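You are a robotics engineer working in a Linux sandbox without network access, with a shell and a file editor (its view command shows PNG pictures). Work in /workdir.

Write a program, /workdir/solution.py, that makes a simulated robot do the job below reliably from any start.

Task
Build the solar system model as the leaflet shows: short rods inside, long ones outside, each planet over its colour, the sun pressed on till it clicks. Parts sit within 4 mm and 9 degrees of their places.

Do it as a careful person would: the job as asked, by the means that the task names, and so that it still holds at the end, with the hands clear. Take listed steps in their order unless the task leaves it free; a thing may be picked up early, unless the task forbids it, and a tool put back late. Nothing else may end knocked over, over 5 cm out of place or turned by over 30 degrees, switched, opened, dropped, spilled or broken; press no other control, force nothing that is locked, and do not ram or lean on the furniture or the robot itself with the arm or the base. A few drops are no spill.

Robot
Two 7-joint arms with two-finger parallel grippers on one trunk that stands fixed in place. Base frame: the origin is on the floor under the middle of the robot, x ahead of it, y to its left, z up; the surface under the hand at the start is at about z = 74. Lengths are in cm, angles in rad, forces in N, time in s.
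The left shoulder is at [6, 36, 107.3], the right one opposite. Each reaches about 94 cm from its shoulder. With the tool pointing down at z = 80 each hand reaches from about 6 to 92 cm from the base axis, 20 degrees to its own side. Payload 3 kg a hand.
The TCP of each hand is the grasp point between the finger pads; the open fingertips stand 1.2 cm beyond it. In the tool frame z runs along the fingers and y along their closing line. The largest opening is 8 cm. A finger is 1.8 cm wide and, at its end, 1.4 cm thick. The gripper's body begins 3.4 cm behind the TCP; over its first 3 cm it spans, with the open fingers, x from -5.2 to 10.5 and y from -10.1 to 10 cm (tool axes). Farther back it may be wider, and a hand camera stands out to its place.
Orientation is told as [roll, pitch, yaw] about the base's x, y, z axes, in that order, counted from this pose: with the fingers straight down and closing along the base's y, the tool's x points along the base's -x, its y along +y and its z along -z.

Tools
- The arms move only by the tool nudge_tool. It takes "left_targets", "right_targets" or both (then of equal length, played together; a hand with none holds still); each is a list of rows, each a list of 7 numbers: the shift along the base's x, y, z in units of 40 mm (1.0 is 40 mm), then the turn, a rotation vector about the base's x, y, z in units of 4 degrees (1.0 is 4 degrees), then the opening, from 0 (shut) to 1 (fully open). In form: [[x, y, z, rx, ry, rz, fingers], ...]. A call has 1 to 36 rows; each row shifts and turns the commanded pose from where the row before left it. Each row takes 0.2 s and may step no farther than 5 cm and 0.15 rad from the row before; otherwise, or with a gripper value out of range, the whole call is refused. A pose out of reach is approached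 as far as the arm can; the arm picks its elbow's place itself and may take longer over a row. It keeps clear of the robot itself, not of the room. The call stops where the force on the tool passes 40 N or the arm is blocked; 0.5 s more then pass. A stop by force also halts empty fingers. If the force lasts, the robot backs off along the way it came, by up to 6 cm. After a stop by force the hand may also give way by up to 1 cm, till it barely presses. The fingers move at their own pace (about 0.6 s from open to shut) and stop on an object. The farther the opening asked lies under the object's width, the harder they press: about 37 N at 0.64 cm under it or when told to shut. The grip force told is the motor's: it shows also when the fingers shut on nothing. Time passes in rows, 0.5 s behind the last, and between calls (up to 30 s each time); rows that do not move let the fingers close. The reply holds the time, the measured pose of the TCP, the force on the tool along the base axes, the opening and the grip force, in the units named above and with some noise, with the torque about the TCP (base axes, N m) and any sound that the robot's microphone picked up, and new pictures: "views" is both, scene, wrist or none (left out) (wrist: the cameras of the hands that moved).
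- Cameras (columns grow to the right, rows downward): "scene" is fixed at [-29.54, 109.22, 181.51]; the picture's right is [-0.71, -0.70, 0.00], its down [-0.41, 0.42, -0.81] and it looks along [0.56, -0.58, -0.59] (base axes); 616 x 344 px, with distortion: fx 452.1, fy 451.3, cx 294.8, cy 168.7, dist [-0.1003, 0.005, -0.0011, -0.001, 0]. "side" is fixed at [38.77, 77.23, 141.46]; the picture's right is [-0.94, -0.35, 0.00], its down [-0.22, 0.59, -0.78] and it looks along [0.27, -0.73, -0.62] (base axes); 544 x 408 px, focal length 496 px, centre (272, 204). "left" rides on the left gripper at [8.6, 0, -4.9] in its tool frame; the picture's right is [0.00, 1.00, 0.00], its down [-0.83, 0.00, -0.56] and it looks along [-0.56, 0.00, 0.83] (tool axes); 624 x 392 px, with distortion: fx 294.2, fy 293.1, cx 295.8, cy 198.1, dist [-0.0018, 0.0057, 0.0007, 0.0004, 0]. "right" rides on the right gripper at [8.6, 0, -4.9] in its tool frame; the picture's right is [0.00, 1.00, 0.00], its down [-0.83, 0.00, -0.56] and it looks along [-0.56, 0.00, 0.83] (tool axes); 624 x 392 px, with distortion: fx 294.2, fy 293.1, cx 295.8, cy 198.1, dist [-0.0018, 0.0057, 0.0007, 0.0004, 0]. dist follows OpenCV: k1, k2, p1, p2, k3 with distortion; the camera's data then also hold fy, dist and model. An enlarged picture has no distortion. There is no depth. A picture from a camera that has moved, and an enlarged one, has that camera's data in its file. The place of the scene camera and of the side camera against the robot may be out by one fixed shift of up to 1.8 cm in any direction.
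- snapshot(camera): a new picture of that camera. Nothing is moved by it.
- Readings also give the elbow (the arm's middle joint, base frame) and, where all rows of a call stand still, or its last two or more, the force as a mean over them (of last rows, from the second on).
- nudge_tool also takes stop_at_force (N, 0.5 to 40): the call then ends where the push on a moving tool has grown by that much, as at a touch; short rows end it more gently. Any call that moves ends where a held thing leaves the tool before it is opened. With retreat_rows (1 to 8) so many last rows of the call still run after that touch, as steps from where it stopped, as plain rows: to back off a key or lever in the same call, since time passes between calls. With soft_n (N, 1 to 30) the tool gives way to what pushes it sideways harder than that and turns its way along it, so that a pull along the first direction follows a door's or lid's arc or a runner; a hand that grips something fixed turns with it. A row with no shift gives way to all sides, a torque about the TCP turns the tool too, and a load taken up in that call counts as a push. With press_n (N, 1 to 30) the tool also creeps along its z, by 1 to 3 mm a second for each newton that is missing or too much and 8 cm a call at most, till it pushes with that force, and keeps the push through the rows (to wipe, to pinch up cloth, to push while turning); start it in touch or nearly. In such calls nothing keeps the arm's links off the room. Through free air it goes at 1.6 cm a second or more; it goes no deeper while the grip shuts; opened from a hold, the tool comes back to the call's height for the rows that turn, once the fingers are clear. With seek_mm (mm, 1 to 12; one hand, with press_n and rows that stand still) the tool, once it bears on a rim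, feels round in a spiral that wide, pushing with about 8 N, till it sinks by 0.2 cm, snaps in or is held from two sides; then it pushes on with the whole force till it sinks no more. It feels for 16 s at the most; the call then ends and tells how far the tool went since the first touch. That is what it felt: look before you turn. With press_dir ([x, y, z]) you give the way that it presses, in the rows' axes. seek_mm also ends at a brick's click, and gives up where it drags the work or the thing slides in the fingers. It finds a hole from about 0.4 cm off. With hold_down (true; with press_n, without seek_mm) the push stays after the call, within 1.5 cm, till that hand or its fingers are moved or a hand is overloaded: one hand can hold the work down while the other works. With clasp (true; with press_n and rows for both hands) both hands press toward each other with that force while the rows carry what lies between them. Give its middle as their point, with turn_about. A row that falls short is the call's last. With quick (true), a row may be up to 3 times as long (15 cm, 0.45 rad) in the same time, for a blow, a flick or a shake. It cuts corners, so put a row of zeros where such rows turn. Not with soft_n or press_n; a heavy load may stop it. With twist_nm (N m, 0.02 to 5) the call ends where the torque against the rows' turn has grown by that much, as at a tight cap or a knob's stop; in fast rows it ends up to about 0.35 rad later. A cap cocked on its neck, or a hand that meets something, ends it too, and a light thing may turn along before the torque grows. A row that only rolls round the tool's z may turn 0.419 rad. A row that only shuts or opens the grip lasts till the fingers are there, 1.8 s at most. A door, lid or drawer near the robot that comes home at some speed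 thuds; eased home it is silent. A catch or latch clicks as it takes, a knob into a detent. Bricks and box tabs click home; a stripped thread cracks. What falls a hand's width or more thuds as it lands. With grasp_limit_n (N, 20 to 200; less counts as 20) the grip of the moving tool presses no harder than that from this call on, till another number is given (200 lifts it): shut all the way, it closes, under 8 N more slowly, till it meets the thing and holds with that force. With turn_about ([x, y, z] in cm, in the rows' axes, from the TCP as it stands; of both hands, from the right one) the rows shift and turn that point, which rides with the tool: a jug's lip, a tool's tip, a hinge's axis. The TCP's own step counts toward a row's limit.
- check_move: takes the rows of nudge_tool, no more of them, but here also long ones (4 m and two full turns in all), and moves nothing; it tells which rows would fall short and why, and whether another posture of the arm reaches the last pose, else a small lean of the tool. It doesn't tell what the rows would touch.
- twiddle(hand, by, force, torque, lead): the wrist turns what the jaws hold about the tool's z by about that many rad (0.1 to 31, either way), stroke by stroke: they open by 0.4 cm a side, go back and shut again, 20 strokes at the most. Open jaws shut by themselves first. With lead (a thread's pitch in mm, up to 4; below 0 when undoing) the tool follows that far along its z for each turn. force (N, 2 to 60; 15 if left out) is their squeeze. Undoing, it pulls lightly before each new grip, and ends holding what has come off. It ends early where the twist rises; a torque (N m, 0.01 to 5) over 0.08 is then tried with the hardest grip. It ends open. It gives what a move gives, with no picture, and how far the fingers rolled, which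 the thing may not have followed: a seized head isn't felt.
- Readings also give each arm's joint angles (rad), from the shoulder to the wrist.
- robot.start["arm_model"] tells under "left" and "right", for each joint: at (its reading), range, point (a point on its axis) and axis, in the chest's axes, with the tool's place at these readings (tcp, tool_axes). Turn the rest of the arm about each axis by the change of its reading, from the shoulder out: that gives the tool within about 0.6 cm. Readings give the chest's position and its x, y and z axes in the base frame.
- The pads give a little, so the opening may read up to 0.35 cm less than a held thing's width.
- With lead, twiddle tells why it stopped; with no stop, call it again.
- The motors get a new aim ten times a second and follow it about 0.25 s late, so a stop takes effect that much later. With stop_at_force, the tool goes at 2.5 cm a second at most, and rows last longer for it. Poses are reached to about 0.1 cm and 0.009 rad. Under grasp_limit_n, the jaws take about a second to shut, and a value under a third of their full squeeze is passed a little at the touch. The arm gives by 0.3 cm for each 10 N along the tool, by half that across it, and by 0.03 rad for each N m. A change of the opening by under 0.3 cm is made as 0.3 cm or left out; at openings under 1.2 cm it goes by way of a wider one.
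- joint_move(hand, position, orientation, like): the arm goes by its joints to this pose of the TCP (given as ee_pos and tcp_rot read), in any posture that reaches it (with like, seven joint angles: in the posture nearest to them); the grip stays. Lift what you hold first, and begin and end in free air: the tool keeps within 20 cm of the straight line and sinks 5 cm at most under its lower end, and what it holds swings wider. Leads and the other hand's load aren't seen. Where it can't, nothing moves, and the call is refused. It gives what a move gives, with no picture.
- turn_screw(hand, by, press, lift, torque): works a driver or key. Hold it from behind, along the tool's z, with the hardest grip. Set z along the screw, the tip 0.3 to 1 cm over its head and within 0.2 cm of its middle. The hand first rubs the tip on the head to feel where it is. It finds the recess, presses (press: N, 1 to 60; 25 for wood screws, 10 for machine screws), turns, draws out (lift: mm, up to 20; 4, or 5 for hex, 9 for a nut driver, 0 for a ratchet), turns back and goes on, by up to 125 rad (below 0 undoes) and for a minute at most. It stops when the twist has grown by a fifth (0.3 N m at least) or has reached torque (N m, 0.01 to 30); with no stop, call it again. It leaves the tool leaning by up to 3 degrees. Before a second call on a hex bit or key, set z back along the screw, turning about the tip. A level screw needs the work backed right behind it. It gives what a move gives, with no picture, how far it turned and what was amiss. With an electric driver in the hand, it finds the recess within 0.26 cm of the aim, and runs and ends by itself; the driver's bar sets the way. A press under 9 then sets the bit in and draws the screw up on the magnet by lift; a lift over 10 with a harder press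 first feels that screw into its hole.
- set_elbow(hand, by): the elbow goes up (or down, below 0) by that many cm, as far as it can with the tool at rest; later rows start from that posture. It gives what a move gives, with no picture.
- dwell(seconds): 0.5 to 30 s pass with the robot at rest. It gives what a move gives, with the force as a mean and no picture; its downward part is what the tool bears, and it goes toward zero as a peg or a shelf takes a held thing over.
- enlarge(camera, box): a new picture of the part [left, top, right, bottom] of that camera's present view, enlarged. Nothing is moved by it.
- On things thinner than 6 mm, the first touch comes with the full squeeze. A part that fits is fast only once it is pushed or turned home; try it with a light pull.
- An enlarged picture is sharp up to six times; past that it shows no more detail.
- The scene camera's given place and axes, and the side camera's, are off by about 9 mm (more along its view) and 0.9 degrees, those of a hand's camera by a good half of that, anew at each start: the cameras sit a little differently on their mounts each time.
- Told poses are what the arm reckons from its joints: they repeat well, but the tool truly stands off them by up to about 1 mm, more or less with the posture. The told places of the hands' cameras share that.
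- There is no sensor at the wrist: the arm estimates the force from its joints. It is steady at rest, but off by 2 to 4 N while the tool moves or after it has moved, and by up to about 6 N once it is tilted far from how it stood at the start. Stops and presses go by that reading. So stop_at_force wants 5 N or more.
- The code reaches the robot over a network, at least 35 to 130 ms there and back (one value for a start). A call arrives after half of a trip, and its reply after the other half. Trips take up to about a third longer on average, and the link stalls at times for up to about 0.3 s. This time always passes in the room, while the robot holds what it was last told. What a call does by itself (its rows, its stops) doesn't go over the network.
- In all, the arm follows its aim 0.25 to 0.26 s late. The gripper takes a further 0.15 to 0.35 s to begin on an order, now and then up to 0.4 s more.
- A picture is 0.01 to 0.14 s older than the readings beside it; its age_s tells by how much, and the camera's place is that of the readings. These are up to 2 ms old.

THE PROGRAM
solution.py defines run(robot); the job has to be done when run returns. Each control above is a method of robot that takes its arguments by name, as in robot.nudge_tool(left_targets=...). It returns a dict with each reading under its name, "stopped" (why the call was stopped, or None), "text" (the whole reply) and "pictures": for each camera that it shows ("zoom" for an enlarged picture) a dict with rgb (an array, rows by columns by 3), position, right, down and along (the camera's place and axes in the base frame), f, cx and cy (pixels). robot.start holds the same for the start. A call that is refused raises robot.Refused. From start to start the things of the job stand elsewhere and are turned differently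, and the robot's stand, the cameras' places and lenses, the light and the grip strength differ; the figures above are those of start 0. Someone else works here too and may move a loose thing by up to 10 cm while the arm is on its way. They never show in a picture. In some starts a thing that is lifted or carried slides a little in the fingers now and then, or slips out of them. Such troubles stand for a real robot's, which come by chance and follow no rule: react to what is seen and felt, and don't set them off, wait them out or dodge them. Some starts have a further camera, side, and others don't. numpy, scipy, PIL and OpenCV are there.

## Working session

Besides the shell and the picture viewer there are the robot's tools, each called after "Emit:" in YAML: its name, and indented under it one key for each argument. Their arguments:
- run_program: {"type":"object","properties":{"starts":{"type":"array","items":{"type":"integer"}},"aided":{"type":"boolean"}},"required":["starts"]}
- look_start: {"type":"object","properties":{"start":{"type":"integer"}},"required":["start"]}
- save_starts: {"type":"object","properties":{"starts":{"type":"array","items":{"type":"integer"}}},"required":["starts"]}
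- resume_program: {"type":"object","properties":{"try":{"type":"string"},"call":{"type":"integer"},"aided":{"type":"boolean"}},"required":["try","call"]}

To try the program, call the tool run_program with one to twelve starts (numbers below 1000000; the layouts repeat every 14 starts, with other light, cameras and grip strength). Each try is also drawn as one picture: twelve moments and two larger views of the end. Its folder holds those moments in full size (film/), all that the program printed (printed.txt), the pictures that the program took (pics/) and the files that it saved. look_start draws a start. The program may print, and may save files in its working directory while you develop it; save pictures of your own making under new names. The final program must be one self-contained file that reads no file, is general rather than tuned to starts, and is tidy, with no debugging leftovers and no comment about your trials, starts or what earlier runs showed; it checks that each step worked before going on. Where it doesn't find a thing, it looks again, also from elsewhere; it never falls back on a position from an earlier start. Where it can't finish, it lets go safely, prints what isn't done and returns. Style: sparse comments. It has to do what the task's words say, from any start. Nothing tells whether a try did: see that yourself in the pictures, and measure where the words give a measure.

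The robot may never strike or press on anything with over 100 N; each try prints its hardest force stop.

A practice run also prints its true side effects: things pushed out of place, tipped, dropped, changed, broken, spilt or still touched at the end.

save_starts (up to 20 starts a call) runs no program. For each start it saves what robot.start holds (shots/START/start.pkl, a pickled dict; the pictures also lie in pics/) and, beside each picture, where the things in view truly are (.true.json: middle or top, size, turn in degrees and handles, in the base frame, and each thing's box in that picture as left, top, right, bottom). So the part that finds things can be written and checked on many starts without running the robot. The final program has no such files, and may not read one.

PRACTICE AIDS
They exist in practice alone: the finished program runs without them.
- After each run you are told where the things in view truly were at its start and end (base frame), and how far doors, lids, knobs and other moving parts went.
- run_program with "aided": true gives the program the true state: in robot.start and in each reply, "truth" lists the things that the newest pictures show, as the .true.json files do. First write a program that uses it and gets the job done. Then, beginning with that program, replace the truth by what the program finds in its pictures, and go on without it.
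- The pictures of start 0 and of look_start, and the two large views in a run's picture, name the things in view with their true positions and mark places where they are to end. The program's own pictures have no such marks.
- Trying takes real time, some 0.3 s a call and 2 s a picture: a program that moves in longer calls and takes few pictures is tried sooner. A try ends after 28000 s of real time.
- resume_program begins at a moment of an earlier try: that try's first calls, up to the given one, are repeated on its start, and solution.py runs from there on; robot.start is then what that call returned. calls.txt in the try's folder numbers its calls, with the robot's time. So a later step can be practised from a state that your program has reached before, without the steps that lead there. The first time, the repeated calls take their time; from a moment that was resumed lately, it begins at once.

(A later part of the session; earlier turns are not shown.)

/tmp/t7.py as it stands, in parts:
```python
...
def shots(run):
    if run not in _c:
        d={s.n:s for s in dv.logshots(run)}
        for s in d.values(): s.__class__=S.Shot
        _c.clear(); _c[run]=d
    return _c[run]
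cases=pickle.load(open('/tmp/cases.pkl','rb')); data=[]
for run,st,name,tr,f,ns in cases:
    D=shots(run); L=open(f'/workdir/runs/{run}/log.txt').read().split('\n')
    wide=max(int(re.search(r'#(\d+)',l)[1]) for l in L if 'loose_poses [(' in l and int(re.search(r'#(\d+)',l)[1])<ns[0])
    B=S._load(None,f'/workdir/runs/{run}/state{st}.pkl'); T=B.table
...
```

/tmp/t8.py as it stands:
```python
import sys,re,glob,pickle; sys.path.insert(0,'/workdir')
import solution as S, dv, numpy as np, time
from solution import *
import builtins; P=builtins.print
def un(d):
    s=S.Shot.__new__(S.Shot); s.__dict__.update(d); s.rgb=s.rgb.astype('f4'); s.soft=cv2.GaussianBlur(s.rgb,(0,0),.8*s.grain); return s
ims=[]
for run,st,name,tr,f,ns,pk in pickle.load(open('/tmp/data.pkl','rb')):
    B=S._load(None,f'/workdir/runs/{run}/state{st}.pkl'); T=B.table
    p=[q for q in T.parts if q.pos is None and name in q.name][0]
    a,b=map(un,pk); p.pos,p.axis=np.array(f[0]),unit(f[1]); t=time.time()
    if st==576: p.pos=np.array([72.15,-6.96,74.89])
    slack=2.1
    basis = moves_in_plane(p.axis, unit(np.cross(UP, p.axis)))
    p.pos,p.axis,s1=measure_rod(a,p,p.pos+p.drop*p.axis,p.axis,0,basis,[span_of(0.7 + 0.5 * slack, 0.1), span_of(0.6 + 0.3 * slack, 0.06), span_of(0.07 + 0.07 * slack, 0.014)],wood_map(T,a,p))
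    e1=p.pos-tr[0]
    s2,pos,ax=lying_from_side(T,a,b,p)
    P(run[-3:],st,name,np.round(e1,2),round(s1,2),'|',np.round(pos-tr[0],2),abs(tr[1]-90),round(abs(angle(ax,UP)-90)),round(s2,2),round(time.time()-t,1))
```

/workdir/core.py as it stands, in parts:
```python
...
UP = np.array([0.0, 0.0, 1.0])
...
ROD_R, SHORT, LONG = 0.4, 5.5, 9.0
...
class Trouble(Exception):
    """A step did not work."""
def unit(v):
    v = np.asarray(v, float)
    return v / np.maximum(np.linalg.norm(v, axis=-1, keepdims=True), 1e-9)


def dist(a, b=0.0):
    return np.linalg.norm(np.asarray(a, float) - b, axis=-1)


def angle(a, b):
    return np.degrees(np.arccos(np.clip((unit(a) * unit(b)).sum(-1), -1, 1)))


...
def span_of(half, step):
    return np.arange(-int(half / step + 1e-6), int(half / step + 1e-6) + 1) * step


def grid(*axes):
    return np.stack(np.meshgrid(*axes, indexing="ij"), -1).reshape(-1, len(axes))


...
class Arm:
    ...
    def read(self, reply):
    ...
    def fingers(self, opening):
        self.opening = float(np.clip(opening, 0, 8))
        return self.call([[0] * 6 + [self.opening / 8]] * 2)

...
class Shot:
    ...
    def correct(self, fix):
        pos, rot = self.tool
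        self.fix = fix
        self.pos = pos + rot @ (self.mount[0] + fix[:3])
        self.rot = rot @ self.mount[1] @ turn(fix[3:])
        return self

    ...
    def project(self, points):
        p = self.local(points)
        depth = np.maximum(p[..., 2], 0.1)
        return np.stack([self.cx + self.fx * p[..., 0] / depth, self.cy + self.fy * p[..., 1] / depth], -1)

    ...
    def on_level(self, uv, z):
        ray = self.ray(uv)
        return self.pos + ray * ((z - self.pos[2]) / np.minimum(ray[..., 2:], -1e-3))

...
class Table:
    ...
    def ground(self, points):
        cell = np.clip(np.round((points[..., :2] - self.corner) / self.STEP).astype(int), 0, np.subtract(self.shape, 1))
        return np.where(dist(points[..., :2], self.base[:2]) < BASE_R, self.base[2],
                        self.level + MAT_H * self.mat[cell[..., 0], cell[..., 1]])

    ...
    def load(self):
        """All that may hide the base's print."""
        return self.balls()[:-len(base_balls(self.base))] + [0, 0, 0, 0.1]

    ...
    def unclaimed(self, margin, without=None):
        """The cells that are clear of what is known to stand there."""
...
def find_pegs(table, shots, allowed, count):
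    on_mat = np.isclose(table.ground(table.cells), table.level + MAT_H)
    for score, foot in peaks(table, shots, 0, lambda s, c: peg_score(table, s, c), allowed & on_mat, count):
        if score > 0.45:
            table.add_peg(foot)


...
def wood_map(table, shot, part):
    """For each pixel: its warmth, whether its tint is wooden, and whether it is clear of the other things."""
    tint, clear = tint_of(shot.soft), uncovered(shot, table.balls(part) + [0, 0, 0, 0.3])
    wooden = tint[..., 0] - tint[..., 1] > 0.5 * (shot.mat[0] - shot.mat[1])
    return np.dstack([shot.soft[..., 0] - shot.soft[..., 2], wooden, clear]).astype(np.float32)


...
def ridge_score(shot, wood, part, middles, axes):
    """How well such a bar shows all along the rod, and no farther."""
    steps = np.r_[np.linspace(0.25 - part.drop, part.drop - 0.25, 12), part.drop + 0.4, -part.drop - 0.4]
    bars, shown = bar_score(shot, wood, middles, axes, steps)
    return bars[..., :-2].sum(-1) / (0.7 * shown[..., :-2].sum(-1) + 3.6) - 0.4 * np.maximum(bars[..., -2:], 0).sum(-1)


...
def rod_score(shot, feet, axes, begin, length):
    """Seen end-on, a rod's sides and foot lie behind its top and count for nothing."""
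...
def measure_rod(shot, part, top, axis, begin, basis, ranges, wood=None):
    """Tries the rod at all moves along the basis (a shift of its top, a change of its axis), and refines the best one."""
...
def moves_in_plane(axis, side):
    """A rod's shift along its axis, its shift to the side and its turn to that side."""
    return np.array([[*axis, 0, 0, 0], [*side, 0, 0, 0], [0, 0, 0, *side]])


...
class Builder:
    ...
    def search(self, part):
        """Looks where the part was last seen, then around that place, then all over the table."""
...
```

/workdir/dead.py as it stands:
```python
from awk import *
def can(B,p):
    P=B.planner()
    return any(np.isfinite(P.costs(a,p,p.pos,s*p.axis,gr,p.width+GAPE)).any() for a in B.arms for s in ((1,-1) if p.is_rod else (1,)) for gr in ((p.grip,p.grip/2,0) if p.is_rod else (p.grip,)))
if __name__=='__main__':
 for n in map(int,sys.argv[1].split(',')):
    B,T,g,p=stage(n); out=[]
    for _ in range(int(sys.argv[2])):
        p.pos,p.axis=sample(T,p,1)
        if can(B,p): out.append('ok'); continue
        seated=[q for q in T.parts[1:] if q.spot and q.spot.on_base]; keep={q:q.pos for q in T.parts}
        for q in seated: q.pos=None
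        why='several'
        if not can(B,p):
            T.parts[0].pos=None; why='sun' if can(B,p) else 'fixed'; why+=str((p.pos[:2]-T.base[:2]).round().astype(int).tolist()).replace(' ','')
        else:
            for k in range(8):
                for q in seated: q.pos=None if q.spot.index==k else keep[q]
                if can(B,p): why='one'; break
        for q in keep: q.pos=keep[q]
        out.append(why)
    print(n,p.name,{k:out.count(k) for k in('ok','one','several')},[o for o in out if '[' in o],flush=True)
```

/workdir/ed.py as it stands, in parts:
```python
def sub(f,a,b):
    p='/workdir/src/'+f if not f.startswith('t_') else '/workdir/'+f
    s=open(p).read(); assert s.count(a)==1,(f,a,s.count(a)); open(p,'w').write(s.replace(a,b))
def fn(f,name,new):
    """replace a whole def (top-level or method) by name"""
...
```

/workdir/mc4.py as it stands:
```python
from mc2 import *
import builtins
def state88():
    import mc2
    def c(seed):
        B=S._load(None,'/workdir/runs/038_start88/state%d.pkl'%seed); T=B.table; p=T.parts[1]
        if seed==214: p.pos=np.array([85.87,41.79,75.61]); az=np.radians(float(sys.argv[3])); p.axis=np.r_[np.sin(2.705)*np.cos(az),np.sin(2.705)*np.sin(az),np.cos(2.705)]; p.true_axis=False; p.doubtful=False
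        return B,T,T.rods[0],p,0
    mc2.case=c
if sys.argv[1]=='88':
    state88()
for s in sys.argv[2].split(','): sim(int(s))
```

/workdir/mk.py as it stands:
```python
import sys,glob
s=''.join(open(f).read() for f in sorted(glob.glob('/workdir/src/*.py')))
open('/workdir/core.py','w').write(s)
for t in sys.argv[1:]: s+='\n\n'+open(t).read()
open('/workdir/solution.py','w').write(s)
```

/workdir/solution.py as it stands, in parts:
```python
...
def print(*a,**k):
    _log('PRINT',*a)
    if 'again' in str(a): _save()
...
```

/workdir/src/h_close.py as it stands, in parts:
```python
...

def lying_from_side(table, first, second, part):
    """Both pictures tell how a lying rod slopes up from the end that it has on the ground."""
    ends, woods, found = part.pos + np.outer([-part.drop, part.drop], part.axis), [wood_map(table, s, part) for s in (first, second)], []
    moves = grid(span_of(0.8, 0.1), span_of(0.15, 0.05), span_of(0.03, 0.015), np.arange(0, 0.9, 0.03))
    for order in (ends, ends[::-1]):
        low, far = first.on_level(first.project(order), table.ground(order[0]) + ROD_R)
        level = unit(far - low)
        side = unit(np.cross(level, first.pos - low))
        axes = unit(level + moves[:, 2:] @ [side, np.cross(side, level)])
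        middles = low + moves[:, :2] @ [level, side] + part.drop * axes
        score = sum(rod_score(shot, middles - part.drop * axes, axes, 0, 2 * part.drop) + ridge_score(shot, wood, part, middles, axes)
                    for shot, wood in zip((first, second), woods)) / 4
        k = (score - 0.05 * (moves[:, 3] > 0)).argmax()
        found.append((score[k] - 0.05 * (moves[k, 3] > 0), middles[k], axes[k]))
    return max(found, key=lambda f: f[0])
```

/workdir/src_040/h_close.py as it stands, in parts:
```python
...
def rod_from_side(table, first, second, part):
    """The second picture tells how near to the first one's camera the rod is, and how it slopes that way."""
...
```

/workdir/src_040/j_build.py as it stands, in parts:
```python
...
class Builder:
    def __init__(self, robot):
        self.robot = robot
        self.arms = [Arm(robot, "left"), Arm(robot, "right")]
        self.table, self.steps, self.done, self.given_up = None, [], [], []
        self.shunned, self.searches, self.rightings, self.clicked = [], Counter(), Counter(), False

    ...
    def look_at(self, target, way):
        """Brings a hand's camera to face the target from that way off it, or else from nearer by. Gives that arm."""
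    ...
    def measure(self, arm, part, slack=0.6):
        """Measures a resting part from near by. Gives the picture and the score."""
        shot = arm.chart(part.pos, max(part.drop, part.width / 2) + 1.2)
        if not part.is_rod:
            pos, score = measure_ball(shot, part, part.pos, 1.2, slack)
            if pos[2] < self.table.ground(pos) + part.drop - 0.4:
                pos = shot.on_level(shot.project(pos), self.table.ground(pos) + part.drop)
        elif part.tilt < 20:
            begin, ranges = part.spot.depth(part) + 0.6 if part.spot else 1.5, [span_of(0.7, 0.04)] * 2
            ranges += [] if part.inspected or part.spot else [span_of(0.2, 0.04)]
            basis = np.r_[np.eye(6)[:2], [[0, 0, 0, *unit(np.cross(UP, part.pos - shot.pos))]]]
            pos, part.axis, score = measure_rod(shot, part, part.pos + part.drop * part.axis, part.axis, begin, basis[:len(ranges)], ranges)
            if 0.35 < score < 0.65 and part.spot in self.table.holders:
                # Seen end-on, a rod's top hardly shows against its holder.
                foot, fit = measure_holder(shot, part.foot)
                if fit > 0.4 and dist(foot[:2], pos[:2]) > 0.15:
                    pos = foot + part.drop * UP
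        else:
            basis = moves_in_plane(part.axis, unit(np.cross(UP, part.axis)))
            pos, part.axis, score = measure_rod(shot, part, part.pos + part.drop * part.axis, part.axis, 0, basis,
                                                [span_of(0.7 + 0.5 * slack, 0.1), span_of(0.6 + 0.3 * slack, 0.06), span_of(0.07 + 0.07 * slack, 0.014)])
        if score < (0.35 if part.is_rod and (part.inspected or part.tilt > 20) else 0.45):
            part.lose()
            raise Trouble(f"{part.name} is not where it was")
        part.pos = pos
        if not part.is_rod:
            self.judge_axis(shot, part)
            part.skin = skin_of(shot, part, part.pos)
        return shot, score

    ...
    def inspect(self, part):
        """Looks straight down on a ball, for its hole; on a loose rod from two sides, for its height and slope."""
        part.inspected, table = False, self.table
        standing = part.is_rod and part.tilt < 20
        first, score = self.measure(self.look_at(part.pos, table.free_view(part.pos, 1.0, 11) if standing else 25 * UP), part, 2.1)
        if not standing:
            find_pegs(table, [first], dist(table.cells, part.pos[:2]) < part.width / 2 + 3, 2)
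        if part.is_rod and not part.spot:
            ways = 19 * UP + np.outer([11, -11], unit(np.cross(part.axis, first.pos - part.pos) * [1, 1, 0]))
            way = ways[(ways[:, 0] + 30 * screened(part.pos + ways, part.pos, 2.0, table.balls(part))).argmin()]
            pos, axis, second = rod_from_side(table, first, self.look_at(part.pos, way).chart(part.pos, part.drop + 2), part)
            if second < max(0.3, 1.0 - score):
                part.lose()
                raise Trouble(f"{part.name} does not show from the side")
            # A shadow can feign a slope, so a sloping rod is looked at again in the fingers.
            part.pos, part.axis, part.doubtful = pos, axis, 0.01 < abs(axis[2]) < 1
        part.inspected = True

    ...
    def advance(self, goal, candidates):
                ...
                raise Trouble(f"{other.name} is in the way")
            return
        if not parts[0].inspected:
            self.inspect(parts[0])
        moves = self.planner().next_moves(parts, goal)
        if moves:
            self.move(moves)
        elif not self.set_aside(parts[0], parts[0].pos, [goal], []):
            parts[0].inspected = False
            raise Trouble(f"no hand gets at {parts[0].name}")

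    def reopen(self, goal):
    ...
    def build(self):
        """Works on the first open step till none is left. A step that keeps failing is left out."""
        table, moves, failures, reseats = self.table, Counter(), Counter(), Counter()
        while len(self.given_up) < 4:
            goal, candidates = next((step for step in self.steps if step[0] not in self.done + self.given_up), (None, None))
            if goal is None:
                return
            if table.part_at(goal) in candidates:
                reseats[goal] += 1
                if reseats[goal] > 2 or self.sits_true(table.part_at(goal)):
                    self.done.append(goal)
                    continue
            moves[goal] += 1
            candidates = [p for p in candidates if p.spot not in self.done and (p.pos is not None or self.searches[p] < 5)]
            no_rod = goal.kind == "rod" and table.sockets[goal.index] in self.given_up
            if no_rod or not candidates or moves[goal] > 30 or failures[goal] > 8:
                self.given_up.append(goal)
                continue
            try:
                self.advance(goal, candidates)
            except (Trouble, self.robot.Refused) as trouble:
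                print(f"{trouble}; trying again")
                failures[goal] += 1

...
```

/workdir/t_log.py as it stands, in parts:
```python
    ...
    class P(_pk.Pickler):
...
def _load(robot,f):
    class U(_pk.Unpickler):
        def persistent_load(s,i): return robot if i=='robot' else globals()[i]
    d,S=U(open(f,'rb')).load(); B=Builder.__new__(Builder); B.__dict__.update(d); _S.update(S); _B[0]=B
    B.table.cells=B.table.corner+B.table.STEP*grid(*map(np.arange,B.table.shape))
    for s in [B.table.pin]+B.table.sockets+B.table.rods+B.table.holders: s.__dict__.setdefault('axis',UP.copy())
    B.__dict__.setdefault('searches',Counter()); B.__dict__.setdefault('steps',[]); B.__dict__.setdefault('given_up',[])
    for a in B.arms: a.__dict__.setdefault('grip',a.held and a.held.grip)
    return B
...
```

```bash
cd /workdir && cat > /tmp/t9.py <<'E'
exec(open('/tmp/t8.py').read().split('ims=[]')[0])
def lfs(table, first, second, part):
    ends, woods, found = part.pos + np.outer([-part.drop, part.drop], part.axis), [wood_map(table, s, part) for s in (first, second)], []
    moves = grid(span_of(0.8, 0.1), span_of(0.15, 0.05), span_of(0.03, 0.015), np.r_[0,np.arange(0.2, 0.9, 0.03)])
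    M=[];A=[];C=[];G=[]
    balls=table.balls(part)
    for order in (ends, ends[::-1]):
        low, far = first.on_level(first.project(order), table.ground(order[0]) + ROD_R)
        level = unit(far - low)
        side = unit(np.cross(level, first.pos - low))
        axes = unit(level + moves[:, 2:] @ [side, np.cross(side, level)])
        middles = low + moves[:, :2] @ [level, side] + part.drop * axes
        C.append(np.array([x for shot, wood in zip((first, second), woods) for x in (rod_score(shot, middles - part.drop * axes, axes, 0, 2 * part.drop), ridge_score(shot, wood, part, middles, axes))]).T)
        M.append(middles);A.append(axes)
    M,A,C=map(np.concatenate,(M,A,C)); sl=np.tile(moves[:,3]>0,2); out=[]
    for w in ([.25,.25,.25,.25],[.25,.25,.4,.1]):
        sc=C@w; k0=np.where(sl,-9,sc).argmax(); k1=np.where(sl,sc,-9).argmax()
        pts=M[k1]+np.linspace(0,part.drop,12)[:,None]*A[k1]
        gap=min((dist(pts[:,None],balls[:,:3])-balls[:,3]).min(),(pts[:,2]-table.ground(pts)).min())-ROD_R
        out.append(f'L {sc[k0]:.2f} S {sc[k1]:.2f} {abs(angle(A[k1],UP)-90):2.0f} d {sc[k1]-sc[k0]:5.2f} gap {gap:5.2f}')
    return out,C[k0].round(2)
for run,st,name,tr,f,ns,pk in pickle.load(open('/tmp/data.pkl','rb')):
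    if tr[1]==90 and tr[0][2]>76: continue
    B=S._load(None,f'/workdir/runs/{run}/state{st}.pkl'); T=B.table
    p=[q for q in T.parts if q.pos is None and name in q.name][0]
    a,b=map(un,pk); p.pos,p.axis=np.array(f[0]),unit(f[1]); t=time.time()
    if st==576: p.pos=np.array([72.15,-6.96,74.89])
    slack=2.1
    basis = moves_in_plane(p.axis, unit(np.cross(UP, p.axis)))
    p.pos,p.axis,s1=measure_rod(a,p,p.pos+p.drop*p.axis,p.axis,0,basis,[span_of(0.7 + 0.5 * slack, 0.1), span_of(0.6 + 0.3 * slack, 0.06), span_of(0.07 + 0.07 * slack, 0.014)],wood_map(T,a,p))
    P(run[-3:],st,abs(tr[1]-90),round(s1,2),*lfs(T,a,b,p))
E
python3 /tmp/t9.py
```

```text
200 170 27 0.62 ['L 0.31 S 0.50 31 d  0.19 gap  0.15', 'L 0.39 S 0.52 22 d  0.12 gap -0.45'] [ 0.54  0.67  0.31 -0.31]
200 299 0 0.72 ['L 0.36 S 0.41 13 d  0.06 gap  0.27', 'L 0.47 S 0.45 11 d -0.01 gap  0.20'] [ 0.57  0.93  0.33 -0.41]
200 481 13 0.75 ['L 0.52 S 0.75 15 d  0.23 gap  0.21', 'L 0.62 S 0.72 15 d  0.10 gap  0.21'] [0.52 0.91 0.65 0.  ]
201 121 0 0.7 ['L 0.38 S 0.38 11 d  0.00 gap  0.48', 'L 0.51 S 0.46 11 d -0.05 gap  0.53'] [ 0.51  0.93  0.47 -0.38]
201 199 0 0.82 ['L 0.63 S 0.53 11 d -0.10 gap  0.54', 'L 0.66 S 0.51 11 d -0.15 gap  0.54'] [0.7  0.76 0.65 0.34]
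203 467 24 0.8 ['L 0.37 S 0.57 25 d  0.20 gap  0.28', 'L 0.44 S 0.56 24 d  0.12 gap  0.11'] [ 0.69  0.92  0.2  -0.36]
203 591 0 0.59 ['L 0.55 S 0.38 11 d -0.17 gap  0.77', 'L 0.54 S 0.43 11 d -0.11 gap -0.20'] [0.19 0.66 0.66 0.61]
204 199 0 0.72 ['L 0.49 S 0.48 11 d -0.01 gap  0.06', 'L 0.54 S 0.50 13 d -0.04 gap  0.13'] [0.54 0.95 0.39 0.05]
204 258 0 0.79 ['L 0.44 S 0.48 11 d  0.04 gap  0.54', 'L 0.55 S 0.52 11 d -0.03 gap  0.54'] [ 0.74  0.9   0.42 -0.32]
204 495 0 0.51 ['L 0.44 S 0.35 42 d -0.10 gap  1.69', 'L 0.47 S 0.38 42 d -0.09 gap  1.67'] [0.21 0.78 0.5  0.25]
205 156 0 0.76 ['L 0.71 S 0.59 11 d -0.12 gap  0.54', 'L 0.70 S 0.57 11 d -0.13 gap  0.54'] [0.62 0.83 0.67 0.72]
205 180 0 0.79 ['L 0.49 S 0.50 11 d  0.01 gap  0.01', 'L 0.55 S 0.50 11 d -0.04 gap  0.07'] [ 0.61  0.95  0.48 -0.36]
205 270 0 0.87 ['L 0.87 S 0.79 11 d -0.08 gap  0.54', 'L 0.84 S 0.73 11 d -0.11 gap  0.54'] [0.69 1.   0.78 1.  ]
205 436 0 0.82 ['L 0.80 S 0.56 11 d -0.24 gap  0.88', 'L 0.76 S 0.56 11 d -0.20 gap  0.88'] [0.68 0.97 0.65 0.91]
205 529 0 0.59 ['L 0.60 S 0.48 13 d -0.12 gap -0.28', 'L 0.60 S 0.52 13 d -0.07 gap -0.28'] [0.47 0.71 0.64 0.48]
205 606 0 0.79 ['L 0.73 S 0.49 11 d -0.24 gap  0.79', 'L 0.71 S 0.55 13 d -0.17 gap  0.72'] [0.65 0.94 0.61 0.72]
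207 252 0 0.65 ['L 0.39 S 0.43 11 d  0.04 gap -0.38', 'L 0.39 S 0.43 24 d  0.04 gap  0.29'] [0.63 0.71 0.14 0.04]
207 576 0 0.78 ['L 0.50 S 0.43 11 d -0.07 gap  0.88', 'L 0.58 S 0.48 11 d -0.09 gap  0.88'] [ 0.62  0.93  0.5  -0.13]
208 143 0 0.8 ['L 0.62 S 0.63 11 d  0.01 gap  0.54', 'L 0.64 S 0.60 11 d -0.04 gap  0.54'] [0.61 0.95 0.54 0.37]
208 204 0 0.84 ['L 0.64 S 0.60 11 d -0.04 gap  0.54', 'L 0.69 S 0.61 11 d -0.08 gap  0.54'] [0.68 1.   0.61 0.28]
210 419 17 0.82 ['L 0.48 S 0.79 19 d  0.30 gap  0.05', 'L 0.50 S 0.74 19 d  0.25 gap  0.05'] [0.67 0.93 0.22 0.06]
210 664 0 0.84 ['L 0.73 S 0.48 11 d -0.24 gap -0.14', 'L 0.75 S 0.59 11 d -0.16 gap -0.14'] [0.78 0.96 0.66 0.52]
```

```bash
cd /workdir && cat > /tmp/t10.py <<'E'
exec(open('/tmp/t7.py').read().split("cases=pickle")[0])
import os
cases=pickle.load(open('/tmp/cases.pkl','rb'))
def meas(T,a,p,slack,w=True):
    basis = moves_in_plane(p.axis, unit(np.cross(UP, p.axis)))
    return measure_rod(a,p,p.pos+p.drop*p.axis,p.axis,0,basis,[span_of(0.7 + 0.5 * slack, 0.1), span_of(0.6 + 0.3 * slack, 0.06), span_of(0.07 + 0.07 * slack, 0.014)],wood_map(T,a,p) if w else None)
N=lambda l:int(re.search(r'#(\d+)',l)[1])
P('grasp views')
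for run,st,name,tr,f,ns in cases:
    L=open(f'/workdir/runs/{run}/log.txt').read().split('\n'); L=[l for l in L if '#' in l and N(l)>=ns[1]][:9]
    k=next((i for i,l in enumerate(L) if f'PLAN a {name}' in l and 'tilt 0' not in l),None); se=next((l for l in L if 'SEARCH' in l),None)
    if k is None or se is None or 'measure_rod' not in L[k+1]: continue
    D=shots(run); T=S._load(None,f'/workdir/runs/{run}/state{st}.pkl').table
    p=[q for q in T.parts if q.pos is None and name in q.name][0]
    p.axis=np.array(eval(re.findall(r'\[[^\]s]*\]',se)[-1])); p.pos=np.array(tr[0])+[.1,-.1,-.07]
    if tr[1]==90: p.axis[2]=0
    p.axis=unit(p.axis); o=[]
    for w in (False,True):
        pos,ax,sc=meas(T,D[N(L[k+1])],p,.6,w); d=pos-tr[0]; o.append(f'along {d@p.axis:5.2f} side {d@np.cross(UP,p.axis):5.2f} turn {angle(ax,p.axis):3.1f} sc {sc:.2f}')
    P(run[-3:],st,tr[1],re.findall(r'\S+/\S+',L[k])[0],' | '.join(o))
P('false ones')
for run,st,true in (('040_start204',495,[80.9,-22.2,75]),('040_start207',616,[71.9,-7.2,75])):
    D=shots(run); T=S._load(None,f'/workdir/runs/{run}/state{st}.pkl').table; p=[q for q in T.parts if q.pos is None and 'long' in q.name][0]
    L=[l for l in open(f'/workdir/runs/{run}/log.txt').read().split('\n') if '#' in l and N(l)>=st]; seen=[]
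    for i,l in enumerate(L):
        if 'loose_poses [(' in l and 'measure_rod' in L[i+1]:
            f=eval(l.split('loose_poses ')[1].replace('np.float64',''))[0]; p.pos,p.axis=np.array(eval(f[1])),unit(eval(f[2]))
            if p.axis[2]==0:
                pos,ax,sc=meas(T,D[N(L[i+1])],p,2.1); P(run[-3:],N(L[i+1]),'TRUE ' if dist(p.pos,true)<3 else 'false',f,pos.round(1),round(sc,2),L[i+1][-5:])
E
python3 /tmp/t10.py
```

```text
grasp views
200 97 90 142/-15 along -0.08 side -0.07 turn 0.1 sc 0.65 | along  0.03 side -0.07 turn 0.2 sc 0.78
200 170 117 98/5 along  0.10 side -0.08 turn 0.0 sc 0.56 | along  0.10 side -0.08 turn 0.0 sc 0.43
200 299 90 158/0 along  0.09 side -0.17 turn 0.7 sc 0.68 | along  0.09 side -0.17 turn 0.7 sc 0.49
200 481 103 -90/45 along -0.12 side  0.01 turn 0.2 sc 0.47 | along  0.23 side  0.03 turn 0.4 sc 0.67
201 199 90 172/0 along  0.08 side -0.12 turn 0.0 sc 0.00 | along  0.08 side -0.16 turn 0.8 sc -0.01
203 144 90 -105/-30 along -0.15 side -0.04 turn 0.1 sc 0.67 | along -0.13 side -0.14 turn 3.2 sc 0.73
203 198 90 90/-35 along -0.12 side -0.00 turn 0.3 sc 0.73 | along -0.10 side -0.26 turn 2.0 sc 0.64
203 467 114 45/30 along  0.24 side  0.00 turn 1.9 sc 0.47 | along  0.08 side -0.07 turn 0.6 sc 0.60
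203 591 90 -82/-15 along -0.05 side  0.01 turn 0.8 sc 0.58 | along -0.06 side  0.01 turn 0.8 sc 0.39
204 199 90 -165/-25 along  0.33 side  0.08 turn 2.8 sc 0.63 | along  0.05 side  0.02 turn 4.7 sc 0.53
204 258 90 -112/-10 along -0.65 side  0.03 turn 2.0 sc 0.42 | along -0.22 side  0.03 turn 0.4 sc 0.30
205 98 90 172/-40 along -0.18 side  0.01 turn 0.2 sc 0.77 | along  0.15 side  0.01 turn 0.2 sc 0.66
205 180 90 68/5 along -0.12 side -0.08 turn 0.0 sc 0.00 | along -0.12 side -0.02 turn 0.0 sc 0.00
205 270 90 -90/-20 along  0.08 side  0.04 turn 0.1 sc 0.90 | along -0.02 side  0.05 turn 0.1 sc 0.73
205 529 90 -172/-10 along -0.10 side  0.19 turn 3.3 sc 0.50 | along  0.04 side -0.01 turn 0.1 sc 0.44
205 606 90 68/-10 along  0.15 side  0.07 turn 0.5 sc 0.83 | along  0.14 side  0.07 turn 0.5 sc 0.75
207 252 90 -135/-20 along  0.00 side  0.02 turn 0.4 sc 0.69 | along  0.10 side  0.02 turn 0.2 sc 0.59
207 497 90 -98/-20 along -0.14 side  0.03 turn 0.1 sc 0.79 | along  0.08 side  0.03 turn 0.1 sc 0.88
207 576 90 -128/20 along -0.16 side  0.15 turn 6.6 sc 0.49 | along -0.09 side -0.05 turn 6.9 sc 0.50
208 94 90 -112/-30 along  0.26 side  0.04 turn 0.4 sc 0.60 | along  0.27 side  0.05 turn 0.4 sc 0.59
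208 143 90 82/-25 along  0.03 side -0.02 turn 2.8 sc 0.64 | along -0.07 side -0.02 turn 2.9 sc 0.64
208 204 90 -105/-10 along  0.13 side  0.02 turn 1.1 sc 0.63 | along  0.13 side  0.02 turn 1.1 sc 0.64
210 146 90 90/40 along -0.02 side  0.06 turn 2.7 sc 0.64 | along -0.02 side  0.06 turn 2.7 sc 0.82
210 259 90 135/-20 along  0.05 side  0.04 turn 0.1 sc 0.80 | along  0.29 side  0.04 turn 0.1 sc 0.66
210 419 107 150/-25 along  0.08 side  0.03 turn 0.4 sc 0.68 | along  0.22 side  0.04 turn 0.4 sc 0.64
210 664 90 -165/-15 along  0.21 side  0.05 turn 0.1 sc 0.79 | along  0.21 side  0.05 turn 0.1 sc 0.77
false ones
204 503 TRUE  (0.54, '[80.5, -22.11, 74.95]', '[0.98, 0.17, 0.0]') [ 80.9 -22.1  75. ] 0.51  0.40
204 517 TRUE  (0.58, '[80.7, -22.11, 74.95]', '[0.98, 0.17, 0.0]') [ 81.  -22.1  75. ] 0.51  0.35
204 552 false (0.36, '[63.1, 2.09, 74.95]', '[0.09, 1.0, 0.0]') [62.9  0.5 75. ] 0.35  0.23
204 560 TRUE  (0.44, '[81.5, -22.11, 74.95]', '[0.99, 0.13, 0.0]') [ 80.8 -22.1  75. ] 0.51  0.46
204 589 TRUE  (0.41, '[80.5, -22.11, 74.95]', '[0.98, 0.17, 0.0]') [ 80.9 -22.2  75. ] 0.47  0.39
204 628 false (0.37, '[62.9, -10.11, 74.95]', '[0.0, 1.0, 0.0]') [62.9 -8.5 75. ] 0.32  0.18
204 634 TRUE  (0.45, '[80.9, -22.11, 74.95]', '[0.98, 0.22, 0.0]') [ 80.9 -22.1  75. ] 0.39  0.43
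204 674 false (0.36, '[63.3, 2.89, 74.95]', '[0.09, 1.0, 0.0]') [62.9  1.2 75. ] 0.34  0.24
204 690 TRUE  (0.58, '[80.9, -22.11, 74.95]', '[0.98, 0.17, 0.0]') [ 81.  -22.1  75. ] 0.51  0.40
204 727 TRUE  (0.35, '[81.5, -21.91, 74.95]', '[1.0, 0.09, 0.0]') [ 81.3 -22.1  75. ] 0.4  0.39
204 760 TRUE  (0.52, '[80.7, -22.11, 74.95]', '[0.98, 0.17, 0.0]') [ 80.8 -22.1  75. ] 0.45  0.40
204 774 false (0.43, '[93.7, 3.09, 74.95]', '[-0.13, 0.99, 0.0]') [93.9  3.  75. ] 0.11  0.20
204 837 false (0.39, '[63.5, 3.49, 74.95]', '[0.09, 1.0, 0.0]') [62.9  2.  75. ] 0.27  0.24
204 893 false (0.39, '[63.5, -10.91, 74.95]', '[0.04, 1.0, 0.0]') [63.  -9.4 75. ] 0.28  0.22
204 943 false (0.39, '[63.1, 2.29, 74.95]', '[0.09, 1.0, 0.0]') [62.9  0.9 75. ] 0.38  0.26
204 976 false (0.39, '[63.1, -9.91, 74.95]', '[0.22, 0.98, 0.0]') [63.  -9.3 75. ] 0.28  0.19
204 982 TRUE  (0.38, '[83.3, -21.91, 74.95]', '[0.99, 0.13, 0.0]') [ 81.9 -22.   75. ] 0.51  0.36
207 671 false (0.38, '[93.55, 2.84, 74.89]', '[0.17, 0.98, 0.0]') [94.1  4.3 74.9] 0.14  0.19
207 696 false (0.37, '[93.75, 4.04, 74.89]', '[0.13, 0.99, 0.0]') [94.   5.2 74.9] 0.16  0.19
207 856 false (0.41, '[63.35, 18.24, 74.89]', '[0.13, 0.99, 0.0]') [63.  16.9 74.9] 0.27  0.21
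207 872 false (0.36, '[63.55, 3.64, 74.89]', '[0.0, 1.0, 0.0]') [63.   5.3 74.9] 0.31  0.19
207 908 false (0.4, '[63.35, 4.04, 74.89]', '[0.0, 1.0, 0.0]') [62.9  5.5 74.9] 0.34  0.23
207 939 false (0.41, '[63.15, 4.84, 74.89]', '[0.09, 1.0, 0.0]') [62.8  6.6 74.9] 0.33  0.23
207 974 false (0.35, '[63.35, 4.84, 74.89]', '[0.22, 0.98, 0.0]') [63.   5.  74.9] 0.24  0.19
207 1048 false (0.38, '[63.15, 5.04, 74.89]', '[0.22, 0.98, 0.0]') [63.   6.1 74.9] 0.26  0.18
```

```bash
cd /workdir && cat > /tmp/e.py <<'E'
from ed import *
G,H='g_find.py','h_close.py'
fn(H,'lying_from_side','''def lying_from_side(table, first, second, part):
    """Both pictures tell whether a lying rod slopes up from the end that it has on the ground."""
    moves = grid(span_of(0.8, 0.1), span_of(0.15, 0.05), span_of(0.03, 0.015), np.r_[0, np.arange(0.2, 0.9, 0.03)])
    ends, found = part.pos + np.outer([-part.drop, part.drop], part.axis), []
    for order in (ends, ends[::-1]):
        low, far = first.on_level(first.project(order), table.ground(order[0]) + ROD_R)
        level = unit(far - low)
        side = unit(np.cross(level, first.pos - low))
        axes = unit(level + moves[:, 2:] @ [side, np.cross(side, level)])
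        middles = low + moves[:, :2] @ [level, side] + part.drop * axes
        score = sum(rod_score(shot, middles - part.drop * axes, axes, 0, 2 * part.drop)
                    + ridge_score(shot, wood_map(table, shot, part), part, middles, axes) for shot in (first, second)) / 4
        # A shadow can feign a slope.
        score -= 0.12 * (moves[:, 3] > 0)
        found.append((middles[score.argmax()], axes[score.argmax()], score.max()))
    return max(found, key=lambda f: f[2])
''')
sub(J,'''            pos, part.axis, score = measure_rod(shot, part, part.pos + part.drop * part.axis, part.axis, 0, basis,
                                                [span_of(0.7 + 0.5 * slack, 0.1), span_of(0.6 + 0.3 * slack, 0.06), span_of(0.07 + 0.07 * slack, 0.014)])
''','''            ranges = [span_of(0.7 + 0.5 * slack, 0.1), span_of(0.6 + 0.3 * slack, 0.06), span_of(0.07 + 0.07 * slack, 0.014)]
            pos, part.axis, score = measure_rod(shot, part, part.pos + part.drop * part.axis, part.axis, 0, basis, ranges,
                                                None if part.inspected else wood_map(self.table, shot, part))
''')
sub(J,'''            pos, axis, second = rod_from_side(table, first, self.look_at(part.pos, way).chart(part.pos, part.drop + 2), part)
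            if second < max(0.3, 1.0 - score):
''','''            second = self.look_at(part.pos, way).chart(part.pos, part.drop + 2)
            pos, axis, fit = (standing_from_side if standing else lying_from_side)(table, first, second, part)
            if fit < max(0.3, (1.0 if standing else 0.85) - score):
''')
sub(J,'''            # A shadow can feign a slope, so a sloping rod is looked at again in the fingers.
            part.pos, part.axis, part.doubtful = pos, axis, 0.01 < abs(axis[2]) < 1
''','''            # A slanting rod is looked at again in the fingers.
            part.pos, part.axis, part.doubtful = pos, axis, 0.05 < abs(axis[2]) < 1
''')
sub(J,'''            parts[0].inspected = False
            raise Trouble(f"no hand gets at''','''            parts[0].inspected = False
            self.attempts[parts[0]] += 2
            raise Trouble(f"no hand gets at''')
sub(J,"(p.pos is not None or self.searches[p] < 5)]","self.attempts[p] < 5 + (p.pos is not None)]")
import re
p='/workdir/src/'+J; s=open(p).read().replace('self.searches','self.attempts'); open(p,'w').write(s)
sub('t_log.py',"setdefault('searches',Counter())","setdefault('attempts',Counter())")
E
python3 -c "exec(open('/tmp/e.py').read())" && python3 mk.py t_log.py && grep -n "attempts" src/j_build.py && cat > /tmp/t11.py <<'E'
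exec(open('/tmp/t8.py').read().split('ims=[]')[0])
class A:
    def __init__(s,sh): s.sh=sh
    def chart(s,*a): return s.sh
for run,st,name,tr,f,ns,pk in pickle.load(open('/tmp/data.pkl','rb')):
    B=S._load(None,f'/workdir/runs/{run}/state{st}.pkl'); T=B.table
    p=[q for q in T.parts if q.pos is None and name in q.name][0]
    it=iter(map(un,pk)); p.pos,p.axis=np.array(f[0]),unit(f[1]); t=time.time()
    if st==576: p.pos=np.array([72.15,-6.96,74.89])
    B.look_at=lambda t,w:A(next(it)); n=len(T.pegs)
    try: B.inspect(p); P(run[-3:],st,np.round(p.pos-tr[0],1),abs(tr[1]-90),round(abs(p.tilt-90)),int(p.doubtful),len(T.pegs)-n,end=' ; ')
    except S.Trouble as e: P(run,st,e)
E
python3 /tmp/t11.py; echo; python3 /tmp/t5.py 2>&1 | grep -v way | cut -c1-170
```

```text
10:        self.shunned, self.attempts, self.rightings, self.clicked = [], Counter(), Counter(), False
232:        self.attempts[part] += 1
245:        slant = ((0, 0, 0), (-10, 8, 0), (-4, -12, 0), (8, 6, 0))[self.attempts[part] % 4]
463:        self.attempts[part] = 0
628:            if part.pos is None and (part in candidates or not self.attempts[part]):
646:            self.attempts[parts[0]] += 2
668:            candidates = [p for p in candidates if p.spot not in self.done and self.attempts[p] < 5 + (p.pos is not None)]
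200 97 [ 0.2  0.1 -0.1] 0 0 0 0 ; 200 170 [0.2 0.2 0.1] 27 31 1 2 ; 200 299 [ 0.1  0.2 -0.1] 0 0 0 2 ; 200 481 [-0.   0.1  0. ] 13 15 1 0 ; 200 591 [ 0.2  0.2 -0.1] 0 0 0 0 ; 201 121 [ 0.1  0.  -0.1] 0 0 0 1 ; 201 199 [ 0.1  0.  -0.1] 0 0 0 0 ; 201 420 [ 0.  -0.  -0.1] 0 0 0 0 ; 202 96 [ 0.1  0.1 -0.1] 0 0 0 0 ; 203 144 [ 0.1 -0.1 -0.1] 0 0 0 0 ; 203 198 [-0.1  0.  -0.1] 0 0 0 0 ; 203 467 [ 0.1 -0.   0. ] 24 25 1 0 ; 203 591 [ 0.  -0.  -0.1] 0 0 0 0 ; 204 199 [ 0.1 -0.1 -0. ] 0 0 0 0 ; 204 258 [ 0.  0. -0.] 0 0 0 1 ; 204 495 [ 0.   0.1 -0. ] 0 0 0 1 ; 205 98 [ 0.1 -0.  -0.1] 0 0 0 0 ; 205 156 [ 0.1 -0.  -0.1] 0 0 0 0 ; 205 180 [ 0.1  0.1 -0.1] 0 0 0 0 ; 205 270 [-0.1 -0.  -0.1] 0 0 0 0 ; 205 436 [ 0.1 -0.  -0.1] 0 0 0 0 ; 205 529 [-0.  -0.1 -0.1] 0 0 0 0 ; 205 606 [-0.   0.  -0.1] 0 0 0 1 ; 206 354 [ 0.   0.  -0.1] 0 0 0 0 ; 207 252 [-0.   0.  -0.1] 0 0 0 1 ; 207 497 [-0.1  0.1 -0.1] 0 0 0 0 ; 207 576 [ 0.2 -0.1 -0.1] 0 0 0 0 ; 208 94 [ 0.   0.1 -0. ] 0 0 0 0 ; 208 143 [ 0. -0. -0.] 0 0 0 0 ; 208 204 [-0. -0. -0.] 0 0 0 0 ; 208 410 [ 0.1  0.  -0. ] 0 0 0 0 ; 209 96 [-0.  -0.1 -0.1] 0 0 0 0 ; 210 146 [-0.1  0.  -0.1] 0 0 0 0 ; 210 259 [-0.1 -0.  -0.1] 0 0 0 0 ; 210 419 [ 0.  -0.1  0.1] 17 19 1 0 ; 210 487 [ 0.1 -0.1 -0.1] 0 0 0 0 ; 210 664 [-0.  -0.  -0.1] 0 0 0 0 ; 211 143 [-0.1 -0.1 -0.1] 0 0 0 0 ; 
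039_start101 [68.06 21.01 77.19] [0.02 0.22 0.97] True
    ['    measure_rod [0.02, 0.05, 0.0] tilt 0.6 0.53', '    measure_rod [0.27, -0.05, -0.73] tilt 1.9 0.55'] 0.2
039_start101 a short rod does not show from the side
    ['    measure_rod [-0.08, 0.02, 0.0] tilt 0.2 0.52', '    measure_rod [-0.27, -0.08, 0.26] tilt 1.5 0.44'] 0.2
039_start101 a short rod does not show from the side
    ['    measure_rod [-0.59, 0.51, 0.0] tilt 0.2 0.65', '    measure_rod [0.0, -0.0, 0.0] tilt 0.0 0.00'] 0.2
038_start91 [69.   34.13 79.27] [0. 0. 1.] False
    ['    measure_rod [-0.08, 0.49, -0.0] tilt 0.2 0.76', '    measure_rod [0.12, -0.31, 0.43] tilt 0.3 0.60'] 0.2
038_start91 [69.34 34.02 79.27] [0. 0. 1.] False
    ['    measure_rod [-0.4, 0.51, 0.0] tilt 0.3 0.71', '    measure_rod [0.61, -0.34, 0.45] tilt 3.7 0.57'] 0.2
038_start91 [69.11 34.15 79.27] [0. 0. 1.] False
    ['    measure_rod [-0.01, -0.05, 0.0] tilt 0.3 0.61', '    measure_rod [0.15, 0.27, -0.34] tilt 0.1 0.58'] 0.2
038_start90 [74.11  7.55 79.1 ] [0. 0. 1.] False
    ['   measure_rod [-0.7, -0.18, 0.0] tilt 0.9 0.92', '   measure_rod [0.71, 0.02, -0.62] tilt 2.0 0.81'] 0.2
038_start95 [72.43 18.39 79.03] [0. 0. 1.] False
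    ['    measure_rod [-0.04, 0.02, -0.0] tilt 0.2 0.82', '    measure_rod [-0.04, 0.0, -0.09] tilt 0.5 0.88'] 0.2
```

```bash
cd /workdir && cat > /tmp/t12.py <<'E'
exec(open('/tmp/t7.py').read().split("cases=pickle")[0])
for run in [f'039_start{k}' for k in range(99,111)]:
    f=sorted(glob.glob(f'/workdir/runs/{run}/state*.pkl'),key=lambda f:int(re.findall(r'\d+',f)[-1]))[0]
    B=S._load(None,f); T=B.table; D=shots(run); sh=[D[n] for n in sorted(D)[:10]]
    for s in sh:
        a=B.arms[s.side=='right']; s.correct(a.fix).mat=a.mat; s.pos=s.pos-a.offset
    old=T.pegs.copy(); T.pegs=np.zeros((0,4)); S.find_pegs(T,sh,T.unclaimed(.3),10)
    under=[p.pos for p in T.parts[:9] if p.pos is not None]
    P(run,len(old),len(T.pegs),'new:',[q[:2].round(1).tolist() for q in T.pegs if dist(old[:,:2],q[:2]).min()>.5],'lost:',[q[:2].round(1).tolist() for q in old if (not len(T.pegs) or dist(T.pegs[:,:2],q[:2]).min()>.5) and dist(np.array(under)[:,:2],q[:2]).min()>.5])
E
python3 /tmp/t12.py; grep -l "no hand gets at" runs/03[3-9]_start*/log.txt | while read f; do echo $f $(grep -c "no hand gets at" $f) $(tail -2 $f | cut -c1-80); done
```

```text
039_start99 13 7 new: [] lost: []
039_start100 14 7 new: [] lost: []
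039_start101 15 8 new: [] lost: []
039_start102 13 7 new: [] lost: []
039_start103 12 8 new: [] lost: []
039_start104 14 7 new: [] lost: []
039_start105 15 7 new: [] lost: []
039_start106 11 5 new: [] lost: []
039_start107 12 6 new: [] lost: []
039_start108 12 7 new: [] lost: []
039_start109 14 7 new: [] lost: []
039_start110 14 8 new: [] lost: []
runs/036_start74/log.txt 8 [1698s #963] seated Neptune [-0.01, -0.05, 0.0] 0 [1706s #967] PRINT not done: Uranus
runs/038_start88/log.txt 6 [1339s #722] seated Uranus [-0.0, -0.05, 0.0] 0 [1346s #726] PRINT not done: Mercury, a long rod, Neptune
```

```bash
cd /workdir && sed -i 's/searches/attempts/g' mc4.py mc2.py mc.py dead.py 2>/dev/null; timeout 500 python3 mc4.py x 1,2,3,4,5,6 2>&1 | tail -12 | cut -c1-220
```

```text
1 ok 31s Mars>hold:47 Mars>flat:16[-4,18] Mars>rod:5
2 FAIL 3s no hand gets at a shor
3 FAIL 2s no hand gets at a shor
4 ok 29s Neptu>hold:49 Neptu>flat:17[-12,-13] Neptu>rod:6
5 ok 1s Jupit>rod:8
6 ok 50s Venus>flat:30[-12,14] short>flat:23[2,-25] long >flat:27[-4,18] short>sock:8 Venus>rod:13 long >sock:2
```

```bash
cd /workdir && python3 mk.py && rm -rf src_041 && cp -r src src_041 && python3 - <<'E'
import ast,re,builtins
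s=open('solution.py').read(); t=ast.parse(s)
names=[n.name for n in ast.walk(t) if isinstance(n,(ast.FunctionDef,ast.ClassDef))]
print('unused',[n for n in names if len(re.findall(r'\b'+n+r'\b',s))<2])
tops={x.id for n in t.body if isinstance(n,ast.Assign) for x in ast.walk(n.targets[0]) if isinstance(x,ast.Name)}
print('unused const',[n for n in tops if len(re.findall(r'\b'+n+r'\b',s))<2])
defined=set(names)|set(dir(builtins))|{x.id for x in ast.walk(t) if isinstance(x,ast.Name) and isinstance(x.ctx,ast.Store)}|{a.arg for a in ast.walk(t) if isinstance(a,ast.arg)}|{(a.asname or a.name) for n in ast.walk(t) if isinstance(n,(ast.Import,ast.ImportFrom)) for a in n.names}|{h.name for h in ast.walk(t) if isinstance(h,ast.ExceptHandler)}
print('undefined',{x.id for x in ast.walk(t) if isinstance(x,ast.Name)}-defined)
print(len(s.split('\n')),'lines; long:',[(i+1,len(l)) for i,l in enumerate(s.split('\n')) if len(l)>135])
print(re.findall(r'open\(|pickle|truth|_log',s))
E
```

```text
unused []
unused const []
undefined set()
2171 lines; long: [(830, 136), (1041, 136), (1176, 138), (1343, 136), (1444, 137), (1647, 140), (1683, 140), (1865, 136), (1913, 136)]
['open(', 'open(', 'open(', 'open(']
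```

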